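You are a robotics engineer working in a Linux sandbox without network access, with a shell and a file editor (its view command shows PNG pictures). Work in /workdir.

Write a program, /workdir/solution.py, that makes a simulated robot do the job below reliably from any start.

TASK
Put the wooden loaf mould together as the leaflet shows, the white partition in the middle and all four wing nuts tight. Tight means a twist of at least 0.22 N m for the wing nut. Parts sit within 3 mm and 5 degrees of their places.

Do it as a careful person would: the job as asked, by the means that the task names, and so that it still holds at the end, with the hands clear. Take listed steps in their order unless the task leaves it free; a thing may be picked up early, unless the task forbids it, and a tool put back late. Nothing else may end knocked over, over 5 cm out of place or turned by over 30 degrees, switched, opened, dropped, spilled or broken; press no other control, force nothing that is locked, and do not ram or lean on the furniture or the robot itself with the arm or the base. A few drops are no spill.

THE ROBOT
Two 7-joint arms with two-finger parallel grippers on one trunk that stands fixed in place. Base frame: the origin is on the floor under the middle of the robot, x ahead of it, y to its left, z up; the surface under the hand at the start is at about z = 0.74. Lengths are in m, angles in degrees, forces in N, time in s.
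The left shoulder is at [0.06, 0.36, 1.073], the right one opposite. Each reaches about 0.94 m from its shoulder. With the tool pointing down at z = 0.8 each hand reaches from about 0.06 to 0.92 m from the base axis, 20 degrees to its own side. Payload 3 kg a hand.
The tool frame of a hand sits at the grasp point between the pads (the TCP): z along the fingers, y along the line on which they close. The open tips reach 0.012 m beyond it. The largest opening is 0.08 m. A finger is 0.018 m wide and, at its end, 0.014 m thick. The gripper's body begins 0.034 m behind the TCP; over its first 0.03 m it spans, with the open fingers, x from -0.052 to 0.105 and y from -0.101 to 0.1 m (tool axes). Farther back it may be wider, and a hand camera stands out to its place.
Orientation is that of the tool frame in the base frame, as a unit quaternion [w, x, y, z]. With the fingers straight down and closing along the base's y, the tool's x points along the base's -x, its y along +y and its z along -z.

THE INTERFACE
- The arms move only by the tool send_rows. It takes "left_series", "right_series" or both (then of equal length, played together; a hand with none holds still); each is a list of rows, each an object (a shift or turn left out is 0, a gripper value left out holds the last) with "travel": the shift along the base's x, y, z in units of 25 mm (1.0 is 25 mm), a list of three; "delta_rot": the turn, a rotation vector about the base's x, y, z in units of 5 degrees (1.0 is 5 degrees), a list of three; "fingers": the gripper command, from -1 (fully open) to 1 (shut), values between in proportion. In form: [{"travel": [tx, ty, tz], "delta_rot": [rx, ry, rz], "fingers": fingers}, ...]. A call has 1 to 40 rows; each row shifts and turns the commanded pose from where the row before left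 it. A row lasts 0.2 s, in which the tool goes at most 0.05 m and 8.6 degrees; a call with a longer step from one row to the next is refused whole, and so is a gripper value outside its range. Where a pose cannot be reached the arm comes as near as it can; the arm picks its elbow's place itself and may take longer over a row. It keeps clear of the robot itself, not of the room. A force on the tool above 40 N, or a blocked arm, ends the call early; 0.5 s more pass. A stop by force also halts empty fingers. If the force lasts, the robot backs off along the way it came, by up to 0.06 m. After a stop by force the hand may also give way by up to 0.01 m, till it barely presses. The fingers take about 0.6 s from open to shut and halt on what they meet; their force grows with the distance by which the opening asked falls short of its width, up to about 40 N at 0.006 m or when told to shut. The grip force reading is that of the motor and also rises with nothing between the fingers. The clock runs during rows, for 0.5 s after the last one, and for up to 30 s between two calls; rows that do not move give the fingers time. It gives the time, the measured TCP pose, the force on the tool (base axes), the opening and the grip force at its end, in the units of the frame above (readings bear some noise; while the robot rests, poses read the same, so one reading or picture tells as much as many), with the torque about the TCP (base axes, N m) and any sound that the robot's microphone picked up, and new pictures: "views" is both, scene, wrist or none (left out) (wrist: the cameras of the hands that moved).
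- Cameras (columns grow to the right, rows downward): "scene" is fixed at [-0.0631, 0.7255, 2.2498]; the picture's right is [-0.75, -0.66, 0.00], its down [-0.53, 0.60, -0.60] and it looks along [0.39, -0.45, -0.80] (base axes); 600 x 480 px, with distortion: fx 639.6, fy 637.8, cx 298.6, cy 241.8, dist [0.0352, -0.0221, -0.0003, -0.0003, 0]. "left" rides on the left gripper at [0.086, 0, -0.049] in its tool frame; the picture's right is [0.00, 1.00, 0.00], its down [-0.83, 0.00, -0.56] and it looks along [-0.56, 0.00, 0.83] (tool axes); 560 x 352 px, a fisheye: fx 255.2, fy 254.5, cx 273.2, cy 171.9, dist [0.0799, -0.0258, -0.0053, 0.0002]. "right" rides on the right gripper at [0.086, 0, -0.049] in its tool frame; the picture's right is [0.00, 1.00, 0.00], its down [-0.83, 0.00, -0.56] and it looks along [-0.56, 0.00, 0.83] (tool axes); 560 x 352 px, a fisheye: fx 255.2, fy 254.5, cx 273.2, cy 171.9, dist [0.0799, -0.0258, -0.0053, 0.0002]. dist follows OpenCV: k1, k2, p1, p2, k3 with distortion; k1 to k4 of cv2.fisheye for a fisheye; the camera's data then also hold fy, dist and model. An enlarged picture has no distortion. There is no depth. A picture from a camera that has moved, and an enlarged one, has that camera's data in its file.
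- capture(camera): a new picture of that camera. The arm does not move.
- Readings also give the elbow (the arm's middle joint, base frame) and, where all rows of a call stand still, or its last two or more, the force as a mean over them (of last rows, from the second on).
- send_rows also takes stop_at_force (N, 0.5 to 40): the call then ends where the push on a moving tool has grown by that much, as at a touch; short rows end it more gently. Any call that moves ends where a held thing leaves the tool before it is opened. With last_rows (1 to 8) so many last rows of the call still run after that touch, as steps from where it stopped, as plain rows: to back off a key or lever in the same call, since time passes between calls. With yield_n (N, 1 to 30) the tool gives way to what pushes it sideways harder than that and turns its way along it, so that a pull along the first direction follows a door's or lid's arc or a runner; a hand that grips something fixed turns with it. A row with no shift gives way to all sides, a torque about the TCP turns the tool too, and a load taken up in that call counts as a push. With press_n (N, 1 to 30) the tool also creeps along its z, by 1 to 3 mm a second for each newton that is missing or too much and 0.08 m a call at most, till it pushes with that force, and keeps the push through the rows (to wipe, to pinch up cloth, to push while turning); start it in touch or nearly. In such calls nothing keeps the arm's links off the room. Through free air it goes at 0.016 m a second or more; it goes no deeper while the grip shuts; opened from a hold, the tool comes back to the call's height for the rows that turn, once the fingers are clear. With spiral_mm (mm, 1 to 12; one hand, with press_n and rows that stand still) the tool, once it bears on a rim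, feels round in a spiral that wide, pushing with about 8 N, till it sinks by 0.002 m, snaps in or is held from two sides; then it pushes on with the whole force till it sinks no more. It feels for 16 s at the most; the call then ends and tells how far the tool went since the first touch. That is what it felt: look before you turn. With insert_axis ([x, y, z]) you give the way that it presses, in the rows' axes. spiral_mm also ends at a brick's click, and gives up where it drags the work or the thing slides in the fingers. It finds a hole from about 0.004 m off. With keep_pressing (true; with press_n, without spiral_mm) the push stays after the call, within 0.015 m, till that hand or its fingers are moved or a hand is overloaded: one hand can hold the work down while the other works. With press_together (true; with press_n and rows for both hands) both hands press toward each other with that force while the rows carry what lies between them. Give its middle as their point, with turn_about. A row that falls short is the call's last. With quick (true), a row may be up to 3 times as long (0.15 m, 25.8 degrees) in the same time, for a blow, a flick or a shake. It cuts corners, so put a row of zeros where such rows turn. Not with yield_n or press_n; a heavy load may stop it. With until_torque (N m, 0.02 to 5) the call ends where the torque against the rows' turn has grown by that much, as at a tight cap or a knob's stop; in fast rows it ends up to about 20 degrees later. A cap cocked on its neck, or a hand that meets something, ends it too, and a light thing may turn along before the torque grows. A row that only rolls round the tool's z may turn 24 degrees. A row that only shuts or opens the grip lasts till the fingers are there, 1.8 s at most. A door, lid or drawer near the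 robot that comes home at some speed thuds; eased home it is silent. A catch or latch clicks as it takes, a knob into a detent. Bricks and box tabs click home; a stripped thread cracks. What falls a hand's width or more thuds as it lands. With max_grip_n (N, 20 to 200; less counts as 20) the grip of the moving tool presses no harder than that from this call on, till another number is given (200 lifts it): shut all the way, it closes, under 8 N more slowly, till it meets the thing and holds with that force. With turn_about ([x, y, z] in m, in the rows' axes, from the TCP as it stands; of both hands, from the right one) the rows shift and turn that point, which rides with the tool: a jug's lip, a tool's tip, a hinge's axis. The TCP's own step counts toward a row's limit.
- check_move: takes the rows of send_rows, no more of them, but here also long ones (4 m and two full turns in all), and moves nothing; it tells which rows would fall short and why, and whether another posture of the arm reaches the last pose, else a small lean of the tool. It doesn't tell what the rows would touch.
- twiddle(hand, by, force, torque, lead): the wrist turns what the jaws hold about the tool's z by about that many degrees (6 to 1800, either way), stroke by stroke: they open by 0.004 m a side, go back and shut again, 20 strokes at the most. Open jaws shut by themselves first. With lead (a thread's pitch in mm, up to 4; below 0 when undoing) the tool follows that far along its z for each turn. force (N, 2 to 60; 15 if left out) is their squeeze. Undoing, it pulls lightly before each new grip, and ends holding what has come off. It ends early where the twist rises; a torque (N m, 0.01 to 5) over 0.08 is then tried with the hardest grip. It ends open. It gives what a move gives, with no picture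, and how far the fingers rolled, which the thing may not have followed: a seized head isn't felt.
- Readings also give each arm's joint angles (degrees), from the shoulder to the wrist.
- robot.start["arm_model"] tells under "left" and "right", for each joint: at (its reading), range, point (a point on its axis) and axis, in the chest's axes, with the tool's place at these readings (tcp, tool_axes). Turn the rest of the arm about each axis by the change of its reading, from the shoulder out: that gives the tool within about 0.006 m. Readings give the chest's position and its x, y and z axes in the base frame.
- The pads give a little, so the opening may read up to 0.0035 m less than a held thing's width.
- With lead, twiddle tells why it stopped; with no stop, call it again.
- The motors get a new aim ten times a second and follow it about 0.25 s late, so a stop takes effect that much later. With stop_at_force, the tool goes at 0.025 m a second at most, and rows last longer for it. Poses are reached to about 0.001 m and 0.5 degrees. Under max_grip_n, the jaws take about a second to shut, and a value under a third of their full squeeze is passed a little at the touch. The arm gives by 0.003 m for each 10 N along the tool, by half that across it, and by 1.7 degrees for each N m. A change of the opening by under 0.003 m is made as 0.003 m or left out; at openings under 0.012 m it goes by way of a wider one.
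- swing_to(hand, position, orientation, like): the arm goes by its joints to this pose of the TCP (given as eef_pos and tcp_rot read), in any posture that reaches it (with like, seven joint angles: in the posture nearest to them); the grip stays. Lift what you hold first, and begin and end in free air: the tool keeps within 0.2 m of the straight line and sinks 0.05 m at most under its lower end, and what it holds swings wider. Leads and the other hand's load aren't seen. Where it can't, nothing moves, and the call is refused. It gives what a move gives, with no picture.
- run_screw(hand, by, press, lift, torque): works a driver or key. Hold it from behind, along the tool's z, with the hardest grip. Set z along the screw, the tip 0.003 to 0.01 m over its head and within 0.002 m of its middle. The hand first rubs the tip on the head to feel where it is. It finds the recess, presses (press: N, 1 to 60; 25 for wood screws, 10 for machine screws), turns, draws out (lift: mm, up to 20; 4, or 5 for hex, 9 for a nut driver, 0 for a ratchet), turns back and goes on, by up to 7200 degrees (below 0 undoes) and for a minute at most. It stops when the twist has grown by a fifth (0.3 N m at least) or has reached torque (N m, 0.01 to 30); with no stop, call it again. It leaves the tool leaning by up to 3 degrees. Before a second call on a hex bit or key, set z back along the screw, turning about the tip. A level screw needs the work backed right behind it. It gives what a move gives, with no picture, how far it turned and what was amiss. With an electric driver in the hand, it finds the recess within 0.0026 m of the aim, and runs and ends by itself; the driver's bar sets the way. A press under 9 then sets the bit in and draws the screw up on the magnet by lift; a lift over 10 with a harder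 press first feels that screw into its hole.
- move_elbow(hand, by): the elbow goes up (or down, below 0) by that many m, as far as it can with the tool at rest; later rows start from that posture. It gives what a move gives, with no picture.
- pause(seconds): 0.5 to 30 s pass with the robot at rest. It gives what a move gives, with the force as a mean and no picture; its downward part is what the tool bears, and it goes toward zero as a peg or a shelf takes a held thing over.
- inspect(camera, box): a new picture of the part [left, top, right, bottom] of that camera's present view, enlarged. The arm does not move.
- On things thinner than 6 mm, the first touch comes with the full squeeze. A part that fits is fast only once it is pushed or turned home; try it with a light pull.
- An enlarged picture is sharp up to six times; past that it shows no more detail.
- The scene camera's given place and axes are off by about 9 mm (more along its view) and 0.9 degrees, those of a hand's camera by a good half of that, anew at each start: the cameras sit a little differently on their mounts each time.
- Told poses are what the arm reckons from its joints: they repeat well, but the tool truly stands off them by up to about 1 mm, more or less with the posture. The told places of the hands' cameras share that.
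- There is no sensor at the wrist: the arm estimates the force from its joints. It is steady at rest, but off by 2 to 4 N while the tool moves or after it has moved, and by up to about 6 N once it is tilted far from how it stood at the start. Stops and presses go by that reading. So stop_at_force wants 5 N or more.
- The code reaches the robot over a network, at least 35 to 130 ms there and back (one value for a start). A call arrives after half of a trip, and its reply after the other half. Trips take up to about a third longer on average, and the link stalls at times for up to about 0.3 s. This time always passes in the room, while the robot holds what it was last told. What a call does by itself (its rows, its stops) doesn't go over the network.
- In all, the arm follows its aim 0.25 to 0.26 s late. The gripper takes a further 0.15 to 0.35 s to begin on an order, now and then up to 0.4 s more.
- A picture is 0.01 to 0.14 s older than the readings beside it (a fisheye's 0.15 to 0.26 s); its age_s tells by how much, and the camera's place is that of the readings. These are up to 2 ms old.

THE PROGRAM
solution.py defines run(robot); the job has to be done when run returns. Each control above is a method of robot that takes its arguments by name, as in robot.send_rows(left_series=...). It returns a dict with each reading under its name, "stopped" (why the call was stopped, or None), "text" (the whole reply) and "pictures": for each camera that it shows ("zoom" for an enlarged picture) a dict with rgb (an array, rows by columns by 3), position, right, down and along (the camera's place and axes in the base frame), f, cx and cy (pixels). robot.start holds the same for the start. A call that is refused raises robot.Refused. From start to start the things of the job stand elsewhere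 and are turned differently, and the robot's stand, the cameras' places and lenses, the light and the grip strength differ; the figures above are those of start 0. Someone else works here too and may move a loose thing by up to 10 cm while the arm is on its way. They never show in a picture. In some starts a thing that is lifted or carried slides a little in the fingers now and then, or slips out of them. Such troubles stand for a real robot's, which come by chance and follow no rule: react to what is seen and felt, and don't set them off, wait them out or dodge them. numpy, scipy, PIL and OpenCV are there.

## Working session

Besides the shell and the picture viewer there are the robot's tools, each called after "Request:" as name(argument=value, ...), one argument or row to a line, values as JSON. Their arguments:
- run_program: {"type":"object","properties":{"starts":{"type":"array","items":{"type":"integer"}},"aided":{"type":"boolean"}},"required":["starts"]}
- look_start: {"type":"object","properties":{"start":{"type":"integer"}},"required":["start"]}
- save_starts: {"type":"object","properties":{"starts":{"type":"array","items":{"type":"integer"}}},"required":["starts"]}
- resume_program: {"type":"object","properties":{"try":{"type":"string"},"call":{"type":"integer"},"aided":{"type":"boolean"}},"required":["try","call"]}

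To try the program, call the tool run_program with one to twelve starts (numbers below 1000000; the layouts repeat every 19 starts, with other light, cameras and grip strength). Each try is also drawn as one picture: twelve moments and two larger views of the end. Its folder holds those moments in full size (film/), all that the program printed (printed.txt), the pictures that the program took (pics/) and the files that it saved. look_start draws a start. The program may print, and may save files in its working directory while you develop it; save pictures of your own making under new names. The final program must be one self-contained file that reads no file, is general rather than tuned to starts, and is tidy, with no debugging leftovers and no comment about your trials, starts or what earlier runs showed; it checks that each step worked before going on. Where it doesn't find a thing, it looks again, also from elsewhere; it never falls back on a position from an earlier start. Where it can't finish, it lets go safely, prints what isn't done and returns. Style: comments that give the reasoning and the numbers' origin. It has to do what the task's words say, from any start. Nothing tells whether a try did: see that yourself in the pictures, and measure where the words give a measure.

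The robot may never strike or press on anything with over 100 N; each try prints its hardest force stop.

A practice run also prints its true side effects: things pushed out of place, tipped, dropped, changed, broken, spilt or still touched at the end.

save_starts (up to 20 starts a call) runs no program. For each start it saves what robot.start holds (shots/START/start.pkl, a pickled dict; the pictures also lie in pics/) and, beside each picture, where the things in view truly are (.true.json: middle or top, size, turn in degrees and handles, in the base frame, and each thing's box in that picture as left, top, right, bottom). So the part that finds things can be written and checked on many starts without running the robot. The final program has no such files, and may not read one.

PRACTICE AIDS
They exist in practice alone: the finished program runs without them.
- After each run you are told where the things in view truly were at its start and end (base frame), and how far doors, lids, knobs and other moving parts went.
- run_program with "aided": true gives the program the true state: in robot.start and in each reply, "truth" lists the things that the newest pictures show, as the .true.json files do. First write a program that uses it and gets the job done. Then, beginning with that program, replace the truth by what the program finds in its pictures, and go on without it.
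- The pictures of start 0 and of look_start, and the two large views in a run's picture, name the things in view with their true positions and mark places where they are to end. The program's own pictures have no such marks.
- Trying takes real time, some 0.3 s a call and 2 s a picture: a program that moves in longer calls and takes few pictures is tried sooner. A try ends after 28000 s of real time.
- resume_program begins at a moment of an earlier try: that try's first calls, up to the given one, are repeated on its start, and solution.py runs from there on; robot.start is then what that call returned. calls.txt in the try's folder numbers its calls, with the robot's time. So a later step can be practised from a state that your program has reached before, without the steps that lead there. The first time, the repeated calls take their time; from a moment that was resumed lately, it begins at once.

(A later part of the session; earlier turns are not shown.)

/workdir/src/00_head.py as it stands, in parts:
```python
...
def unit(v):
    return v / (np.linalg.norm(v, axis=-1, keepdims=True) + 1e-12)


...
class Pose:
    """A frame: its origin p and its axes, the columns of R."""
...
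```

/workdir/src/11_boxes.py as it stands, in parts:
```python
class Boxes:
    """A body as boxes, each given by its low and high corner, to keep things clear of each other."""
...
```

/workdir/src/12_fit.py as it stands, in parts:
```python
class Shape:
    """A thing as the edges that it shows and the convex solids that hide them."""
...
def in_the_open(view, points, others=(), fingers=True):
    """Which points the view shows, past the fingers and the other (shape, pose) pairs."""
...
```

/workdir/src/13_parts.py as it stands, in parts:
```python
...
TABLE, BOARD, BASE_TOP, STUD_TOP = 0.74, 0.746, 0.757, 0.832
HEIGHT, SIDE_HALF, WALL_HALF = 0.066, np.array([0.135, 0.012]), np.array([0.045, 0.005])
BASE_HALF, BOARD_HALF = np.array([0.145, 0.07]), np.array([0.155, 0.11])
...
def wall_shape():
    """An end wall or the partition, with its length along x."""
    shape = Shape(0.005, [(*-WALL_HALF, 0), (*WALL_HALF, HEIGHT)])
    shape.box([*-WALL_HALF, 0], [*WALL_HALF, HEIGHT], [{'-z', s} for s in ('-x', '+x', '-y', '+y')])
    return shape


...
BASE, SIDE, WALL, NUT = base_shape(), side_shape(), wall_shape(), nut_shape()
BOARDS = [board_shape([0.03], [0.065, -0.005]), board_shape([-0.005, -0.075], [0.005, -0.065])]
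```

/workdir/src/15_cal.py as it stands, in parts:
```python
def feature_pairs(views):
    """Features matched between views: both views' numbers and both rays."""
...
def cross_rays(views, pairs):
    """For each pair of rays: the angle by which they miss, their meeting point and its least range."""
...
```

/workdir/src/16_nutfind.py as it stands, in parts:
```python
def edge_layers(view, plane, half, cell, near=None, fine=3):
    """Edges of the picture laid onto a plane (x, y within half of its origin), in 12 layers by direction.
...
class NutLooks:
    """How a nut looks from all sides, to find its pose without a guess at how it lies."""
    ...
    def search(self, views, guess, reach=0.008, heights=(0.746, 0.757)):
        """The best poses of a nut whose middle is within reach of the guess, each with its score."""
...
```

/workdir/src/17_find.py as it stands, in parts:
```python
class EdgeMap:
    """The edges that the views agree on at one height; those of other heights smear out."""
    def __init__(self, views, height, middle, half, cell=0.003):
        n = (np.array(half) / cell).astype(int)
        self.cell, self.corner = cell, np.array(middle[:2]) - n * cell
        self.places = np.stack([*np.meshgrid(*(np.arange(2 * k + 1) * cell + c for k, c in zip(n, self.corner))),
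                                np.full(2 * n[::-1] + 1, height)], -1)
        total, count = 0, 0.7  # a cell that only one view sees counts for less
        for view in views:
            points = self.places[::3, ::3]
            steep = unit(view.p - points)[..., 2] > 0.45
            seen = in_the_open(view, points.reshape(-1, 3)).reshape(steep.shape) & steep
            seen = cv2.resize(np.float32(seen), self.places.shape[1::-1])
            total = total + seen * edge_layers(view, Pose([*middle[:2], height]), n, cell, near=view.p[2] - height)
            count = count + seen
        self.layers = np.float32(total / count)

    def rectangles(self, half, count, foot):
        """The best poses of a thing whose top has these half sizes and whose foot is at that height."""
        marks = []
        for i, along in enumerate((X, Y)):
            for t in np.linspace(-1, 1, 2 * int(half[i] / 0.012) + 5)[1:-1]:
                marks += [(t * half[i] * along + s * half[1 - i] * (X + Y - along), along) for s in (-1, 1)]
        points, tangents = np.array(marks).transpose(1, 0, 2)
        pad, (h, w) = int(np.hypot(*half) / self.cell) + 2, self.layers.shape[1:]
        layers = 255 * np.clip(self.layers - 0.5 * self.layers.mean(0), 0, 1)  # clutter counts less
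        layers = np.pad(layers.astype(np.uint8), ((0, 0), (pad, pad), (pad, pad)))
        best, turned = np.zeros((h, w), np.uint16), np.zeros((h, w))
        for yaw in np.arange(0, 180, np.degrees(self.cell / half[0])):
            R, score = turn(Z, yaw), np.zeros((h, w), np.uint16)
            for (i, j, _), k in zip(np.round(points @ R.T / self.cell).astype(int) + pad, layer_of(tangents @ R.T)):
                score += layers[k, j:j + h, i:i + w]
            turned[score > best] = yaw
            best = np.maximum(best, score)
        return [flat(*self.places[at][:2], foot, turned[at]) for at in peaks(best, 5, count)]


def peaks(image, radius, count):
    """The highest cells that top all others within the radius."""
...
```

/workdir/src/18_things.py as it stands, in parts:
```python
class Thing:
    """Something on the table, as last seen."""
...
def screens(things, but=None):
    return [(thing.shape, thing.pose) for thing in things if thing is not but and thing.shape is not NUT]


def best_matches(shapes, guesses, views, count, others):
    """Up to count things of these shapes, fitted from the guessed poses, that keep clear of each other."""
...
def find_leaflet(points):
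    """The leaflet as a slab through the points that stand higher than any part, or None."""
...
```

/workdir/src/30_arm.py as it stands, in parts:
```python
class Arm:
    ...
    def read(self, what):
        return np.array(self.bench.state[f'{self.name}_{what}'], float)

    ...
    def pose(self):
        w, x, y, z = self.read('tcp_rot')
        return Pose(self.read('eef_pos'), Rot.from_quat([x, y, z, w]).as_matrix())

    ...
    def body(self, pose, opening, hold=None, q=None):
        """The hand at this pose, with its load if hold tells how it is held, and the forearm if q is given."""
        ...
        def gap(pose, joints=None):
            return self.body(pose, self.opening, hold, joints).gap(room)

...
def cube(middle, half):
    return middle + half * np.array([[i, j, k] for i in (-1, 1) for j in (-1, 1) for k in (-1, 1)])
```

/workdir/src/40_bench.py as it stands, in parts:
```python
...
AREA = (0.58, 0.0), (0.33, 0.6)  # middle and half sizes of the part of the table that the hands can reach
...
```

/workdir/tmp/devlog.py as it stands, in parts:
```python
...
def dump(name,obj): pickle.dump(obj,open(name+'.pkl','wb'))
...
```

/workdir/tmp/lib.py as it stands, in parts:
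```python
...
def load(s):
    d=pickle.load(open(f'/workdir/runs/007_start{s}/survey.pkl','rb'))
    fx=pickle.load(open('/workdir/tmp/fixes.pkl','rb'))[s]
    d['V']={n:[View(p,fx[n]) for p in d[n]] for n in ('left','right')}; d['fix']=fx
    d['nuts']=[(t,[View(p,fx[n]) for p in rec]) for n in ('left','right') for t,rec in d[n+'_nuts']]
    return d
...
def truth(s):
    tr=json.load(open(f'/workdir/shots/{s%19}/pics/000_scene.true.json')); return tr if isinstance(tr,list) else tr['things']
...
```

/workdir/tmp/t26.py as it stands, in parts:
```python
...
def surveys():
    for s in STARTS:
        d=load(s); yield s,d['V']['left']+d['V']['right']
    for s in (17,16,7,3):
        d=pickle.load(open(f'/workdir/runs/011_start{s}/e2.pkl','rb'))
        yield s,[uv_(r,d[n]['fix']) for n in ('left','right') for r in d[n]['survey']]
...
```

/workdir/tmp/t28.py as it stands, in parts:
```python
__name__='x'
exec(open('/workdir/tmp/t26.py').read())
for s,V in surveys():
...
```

```bash
cd /workdir; python3 - <<'E'
p='/workdir/src/17_find.py'; s=open(p).read()
a=s.index('class EdgeMap'); b=s.index('    def rectangles')
s=s[:a]+'''class EdgeMap:
    """The edges that the views agree on at one height; those of other heights smear out."""
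    def __init__(self, views, height, middle, half, others=(), cell=0.003):
        n = (np.array(half) / cell).astype(int)
        self.cell, corner = cell, np.array(middle[:2]) - n * cell
        self.places = np.stack([*np.meshgrid(*(np.arange(2 * k + 1) * cell + c for k, c in zip(n, corner))),
                                np.full(2 * n[::-1] + 1, height)], -1)
        total = np.zeros((12, *self.places.shape[:2]), np.float32)
        count = np.full(self.places.shape[:2], 0.7)  # a cell that only one view sees counts for less
        for view in views:
            depth, under = view.p[2] - height, (view.p[:2] - corner) / cell
            low, high = (np.clip(under + s * 1.4 * depth / cell, 0, 2 * n).astype(int) for s in (-1, 1))
            k = (high - low) // 2
            if k.min() < 6:
                continue
            part = np.s_[low[1]:low[1] + 2 * k[1] + 1, low[0]:low[0] + 2 * k[0] + 1]
            points = self.places[part][::3, ::3]
            steep = unit(view.p - points)[..., 2] > 0.55
            seen = in_the_open(view, points.reshape(-1, 3), others).reshape(steep.shape) & steep
            seen = cv2.resize(np.float32(seen), tuple(int(v) for v in 2 * k + 1))
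            total[:, part[0], part[1]] += seen * edge_layers(view, Pose(self.places[part][k[1], k[0]]), k, cell, depth)
            count[part] += seen
        self.layers = np.float32(total / count)

    def tangles(self, count):
        """Places of nut size with edges in all directions, each with its score."""
        layers = np.sort([cv2.GaussianBlur(layer, (0, 0), 0.007 / self.cell) for layer in self.layers], 0)
        score = layers[:6].mean(0)
        return [(self.places[at], score[at]) for at in peaks(score, int(0.018 / self.cell), count)]

'''+s[b:]
open(p,'w').write(s)
E
cat > tmp/t30.py <<'E'
__name__='x'
exec(open('/workdir/tmp/t26.py').read())
def world(V):
    things=[]; tops, lows = (EdgeMap(V, height, *AREA) for height in (0.811, 0.75))
    def add(name, shapes, guesses, count):
        for thing in best_matches(shapes, guesses, V, count, things): thing.name = name; things.append(thing)
    add('side', [SIDE], tops.rectangles(SIDE_HALF, 6, 0.745), 2)
    add('base', [BASE], lows.rectangles(BASE_HALF, 4, TABLE), 1)
    add('end wall', [WALL], tops.rectangles(WALL_HALF, 8, 0.745), 3)
    walls=[t for t in things if t.shape is WALL]
    under = [Pose(wall.pose([s * 0.04, s * y, 0]) * [1, 1, 0] + TABLE * Z, wall.pose.R) for wall in walls for y in (0.03, -0.005) for s in (-1, 1)]
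    add('board', BOARDS, lows.rectangles(BOARD_HALF, 5, TABLE) + under, 2)
    P=[]
    for half in (V[:len(V)//2],V[len(V)//2:]):
        miss,pts,near=cross_rays(half,feature_pairs(half)); P.append(pts[(np.abs(miss)<0.002)&(near>0.12)&(near<0.9)])
    return things+[find_leaflet(np.concatenate(P))]
out={}
for s,V in surveys():
    t0=time.time(); W=world(V); print(s,round(time.time()-t0,1),[t.name[:4]+'%.2f'%t.support for t in W])
    out[s]=[(t.name,([BASE,SIDE,WALL]+BOARDS).index(t.shape) if t.name!='leaflet' else (t.shape.body.middle,t.shape.body.half),t.pose.p,t.pose.R) for t in W]
pickle.dump(out,open('/workdir/tmp/worlds.pkl','wb'))
E
python3 tmp/t30.py
cat >> tmp/lib.py <<'E'
def things_of(s):
    o=[]
    for name,k,p,R in pickle.load(open('/workdir/tmp/worlds.pkl','rb'))[s]:
        sh=([BASE,SIDE,WALL]+BOARDS)[k] if name!='leaflet' else Shape(1,[k[0][0]-k[1][0],k[0][0]+k[1][0]])
        o.append(Thing(name,sh,Pose(p,R)))
    return o
E
cat > tmp/t31.py <<'E'
__name__='x'
exec(open('/workdir/tmp/t26.py').read())
L=NutLooks()
for s,V in surveys():
    W=things_of(s); t0=time.time()
    M=EdgeMap(V,0.752,*AREA,screens(W),0.002); t1=time.time()
    nuts=[np.array(t['centre']) for t in truth(s) if t['name']=='wing nut']
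    room=sum((t.body for t in W if t.name!='board'),Boxes()); small=sum((t.body for t in W if t.name=='board'),Boxes())
    o=[]
    for p,sc in M.tangles(40):
        dot=Boxes([p+[-.002,-.002,0],p+[.002,.002,.002]])
        if dot.gap(room)<0.006 or dot.gap(small)<0.003 or abs(p[1])>0.56: continue
        near=sorted([v for v in V if in_the_open(v,cube(p,0.01),screens(W)).all()],key=lambda v:np.linalg.norm(v.p-p))[:4]
        if len(near)<2: o.append('%.2f/-'%sc); continue
        F=L.search(near,p,0.006)
        o.append('%.2f/%.2f%s'%(sc,F[0][1],'*' if min(np.linalg.norm((n-p)[:2]) for n in nuts)<0.012 else '(%.2f,%.2f)'%tuple(p[:2])))
        if len(o)>=8: break
    print(s,len(nuts),round(t1-t0,1),round(time.time()-t1,1),' '.join(o))
E
python3 tmp/t31.py
```

```text
0 12.0 ['side0.64', 'side0.57', 'base0.55', 'end 0.62', 'end 0.62', 'end 0.61', 'boar0.60', 'boar0.60', 'leaf1.00']
2 12.1 ['side0.64', 'side0.60', 'base0.55', 'end 0.61', 'end 0.58', 'end 0.58', 'boar0.62', 'boar0.58', 'leaf1.00']
5 12.3 ['side0.64', 'side0.56', 'base0.54', 'end 0.60', 'end 0.58', 'end 0.57', 'boar0.63', 'boar0.55', 'leaf1.00']
6 11.9 ['side0.63', 'side0.59', 'base0.56', 'end 0.60', 'end 0.59', 'end 0.59', 'boar0.61', 'boar0.59', 'leaf1.00']
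8 11.6 ['side0.67', 'side0.60', 'base0.62', 'end 0.68', 'end 0.64', 'end 0.62', 'boar0.62', 'boar0.60', 'leaf1.00']
9 11.8 ['side0.58', 'side0.55', 'base0.54', 'end 0.58', 'end 0.54', 'end 0.51', 'boar0.54', 'boar0.52', 'leaf1.00']
10 11.4 ['side0.64', 'side0.63', 'base0.60', 'end 0.64', 'end 0.63', 'end 0.61', 'boar0.62', 'boar0.58', 'leaf1.00']
11 11.6 ['side0.63', 'side0.62', 'base0.60', 'end 0.64', 'end 0.60', 'end 0.59', 'boar0.60', 'boar0.58', 'leaf1.00']
12 12.0 ['side0.57', 'side0.56', 'base0.52', 'end 0.60', 'end 0.60', 'end 0.57', 'boar0.56', 'boar0.56', 'leaf1.00']
14 11.5 ['side0.61', 'side0.57', 'base0.53', 'end 0.66', 'end 0.60', 'end 0.60', 'boar0.61', 'boar0.54', 'leaf1.00']
18 12.6 ['side0.59', 'side0.59', 'base0.59', 'end 0.62', 'end 0.62', 'end 0.54', 'boar0.60', 'boar0.56', 'leaf1.00']
17 15.2 ['side0.72', 'side0.67', 'base0.64', 'end 0.68', 'end 0.66', 'end 0.65', 'boar0.69', 'boar0.69', 'leaf1.00']
16 14.7 ['side0.64', 'side0.61', 'base0.57', 'end 0.61', 'end 0.58', 'end 0.53', 'boar0.67', 'boar0.62', 'leaf1.00']
7 15.4 ['side0.65', 'side0.63', 'base0.58', 'end 0.62', 'end 0.61', 'end 0.60', 'boar0.68', 'boar0.63', 'leaf1.00']
3 14.2 ['side0.74', 'side0.73', 'base0.64', 'end 0.69', 'end 0.68', 'end 0.67', 'boar0.71', 'boar0.71', 'leaf1.00']
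0 4 4.8 1.0 0.19/- 0.19/- 0.19/- 0.18/- 0.08/- 0.07/0.40(0.38,-0.21) 0.07/0.20(0.34,0.26) 0.07/- 0.07/0.20(0.33,-0.27)
2 4 4.6 0.7 0.23/- 0.23/- 0.22/- 0.20/- 0.12/- 0.10/- 0.08/0.16(0.80,0.56) 0.07/0.21(0.34,0.26)
5 4 4.7 0.4 0.21/- 0.20/- 0.18/- 0.16/- 0.12/- 0.11/- 0.09/- 0.08/0.21(0.34,0.21)
6 4 4.6 0.4 0.22/- 0.21/- 0.18/- 0.17/- 0.14/- 0.09/- 0.07/- 0.07/0.32(0.44,0.44)
8 4 4.6 1.4 0.24/0.44* 0.21/- 0.21/- 0.18/- 0.15/0.32(0.89,0.14) 0.14/0.37(0.91,0.10) 0.11/0.20(0.88,0.20) 0.08/0.32(0.87,0.28)
9 4 4.6 1.0 0.22/- 0.18/- 0.18/- 0.15/- 0.09/- 0.08/0.28(0.91,-0.33) 0.07/0.19(0.91,-0.04) 0.07/- 0.06/0.26(0.32,-0.26)
10 4 4.7 0.4 0.24/- 0.22/0.41* 0.20/- 0.19/- 0.10/- 0.09/- 0.07/- 0.07/-
11 4 4.3 0.4 0.24/- 0.24/- 0.22/- 0.19/- 0.14/0.35(0.91,-0.10) 0.12/- 0.09/- 0.08/- 0.08/-
12 4 4.4 0.4 0.21/- 0.21/- 0.21/- 0.17/- 0.09/- 0.09/- 0.08/- 0.08/0.21(0.34,0.27)
14 4 4.5 0.4 0.21/- 0.21/- 0.18/- 0.13/- 0.08/- 0.07/- 0.06/- 0.06/0.22(0.90,-0.31)
18 4 4.7 1.1 0.23/- 0.20/- 0.17/- 0.12/- 0.11/0.22(0.87,-0.11) 0.10/0.30(0.87,-0.16) 0.10/0.29(0.87,-0.20) 0.10/- 0.08/- 0.08/-
17 4 5.2 1.2 0.24/- 0.24/- 0.22/- 0.08/0.20(0.33,-0.26) 0.08/0.18(0.34,0.26) 0.08/- 0.08/0.15(0.40,-0.24) 0.07/0.17(0.40,0.24)
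16 4 5.2 0.7 0.24/- 0.20/- 0.15/- 0.07/- 0.07/- 0.06/0.27(0.25,0.26) 0.06/- 0.05/0.19(0.33,0.27)
7 4 5.3 0.4 0.22/- 0.22/- 0.20/- 0.19/- 0.11/- 0.09/- 0.09/- 0.07/0.20(0.33,-0.27)
3 4 5.2 0.5 0.23/- 0.23/- 0.21/- 0.20/- 0.12/- 0.10/- 0.10/- 0.08/- 0.07/0.20(0.34,0.26)
```

```bash
cd /workdir; sed -i 's/in_the_open(v,cube(p,0.01),screens(W))/in_the_open(v,cube(p+0.004*Z,np.array([.008,.008,.001])),screens(W))/; s/dot=Boxes(\[p+\[-.002,-.002,0\],p+\[.002,.002,.002\]\])/dot=Boxes([p+[-.002,-.002,0],p+[.002,.002,.002]]); col=Boxes([p-0.001,p+[.001,.001,.25]])/; s/or abs(p\[1\])>0.56/or abs(p[1])>0.56 or col.gap(W[-1].body)<0/; s/len(o)>=8/len(o)>=6/' tmp/t31.py; python3 tmp/t31.py
```

```text
0 4 4.5 1.4 0.19/0.35* 0.19/0.44* 0.19/0.38* 0.18/0.39* 0.08/0.27(0.76,0.14) 0.07/0.40(0.38,-0.21)
2 4 4.1 1.6 0.23/0.46* 0.23/0.43* 0.22/0.40* 0.20/0.36* 0.12/0.39(0.73,0.26) 0.10/0.33(0.72,-0.21)
5 4 4.3 1.3 0.21/0.38* 0.20/0.42* 0.18/0.32* 0.16/0.35* 0.12/- 0.11/- 0.09/0.30(0.81,0.39)
6 4 4.2 1.9 0.22/0.42* 0.21/0.35* 0.18/0.33* 0.17/0.36* 0.14/0.30(0.49,0.14) 0.09/- 0.07/- 0.07/0.32(0.44,0.44)
8 4 4.3 1.4 0.24/0.44* 0.21/0.41* 0.21/0.43* 0.18/0.35* 0.08/0.30(0.64,0.28)
9 4 4.4 1.6 0.22/0.33* 0.18/0.32* 0.18/0.31* 0.15/0.31* 0.09/- 0.08/0.28(0.91,-0.33)
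10 4 4.5 1.7 0.24/0.45* 0.22/0.41* 0.20/0.38* 0.19/0.41* 0.10/0.31(0.57,-0.37) 0.09/0.36(0.44,0.15)
11 4 4.4 1.6 0.24/0.49* 0.24/0.44* 0.22/0.38* 0.19/0.41* 0.12/0.42(0.70,0.27) 0.09/0.25(0.39,-0.18)
12 4 4.5 1.5 0.21/0.41* 0.21/0.43* 0.21/0.33* 0.17/0.38* 0.09/0.37(0.51,-0.37) 0.09/0.39(0.49,0.29)
14 4 4.8 1.7 0.21/0.35* 0.21/0.37* 0.18/0.38* 0.13/0.36* 0.08/0.29(0.74,0.21) 0.07/0.25(0.63,-0.33)
18 4 4.5 1.6 0.23/0.41* 0.20/0.39* 0.17/0.40* 0.12/0.41(0.64,0.39) 0.10/0.29(0.64,0.33) 0.08/0.29(0.44,0.36)
17 4 5.6 1.8 0.24/0.49* 0.24/0.42* 0.22/0.35* 0.08/0.20(0.33,-0.26) 0.08/0.18(0.34,0.26) 0.08/- 0.08/0.15(0.40,-0.24)
16 4 5.3 1.2 0.24/0.43* 0.20/0.42* 0.15/0.33* 0.07/- 0.07/- 0.06/0.27(0.25,0.26)
7 4 5.3 1.6 0.22/0.41* 0.22/0.41* 0.20/0.33* 0.19/0.40* 0.11/0.30(0.80,0.29) 0.09/- 0.09/0.32(0.80,0.23)
3 4 5.0 1.7 0.23/0.46* 0.23/0.43* 0.21/0.39* 0.20/0.39* 0.12/0.31(0.53,-0.23) 0.10/0.38(0.79,0.26)
```

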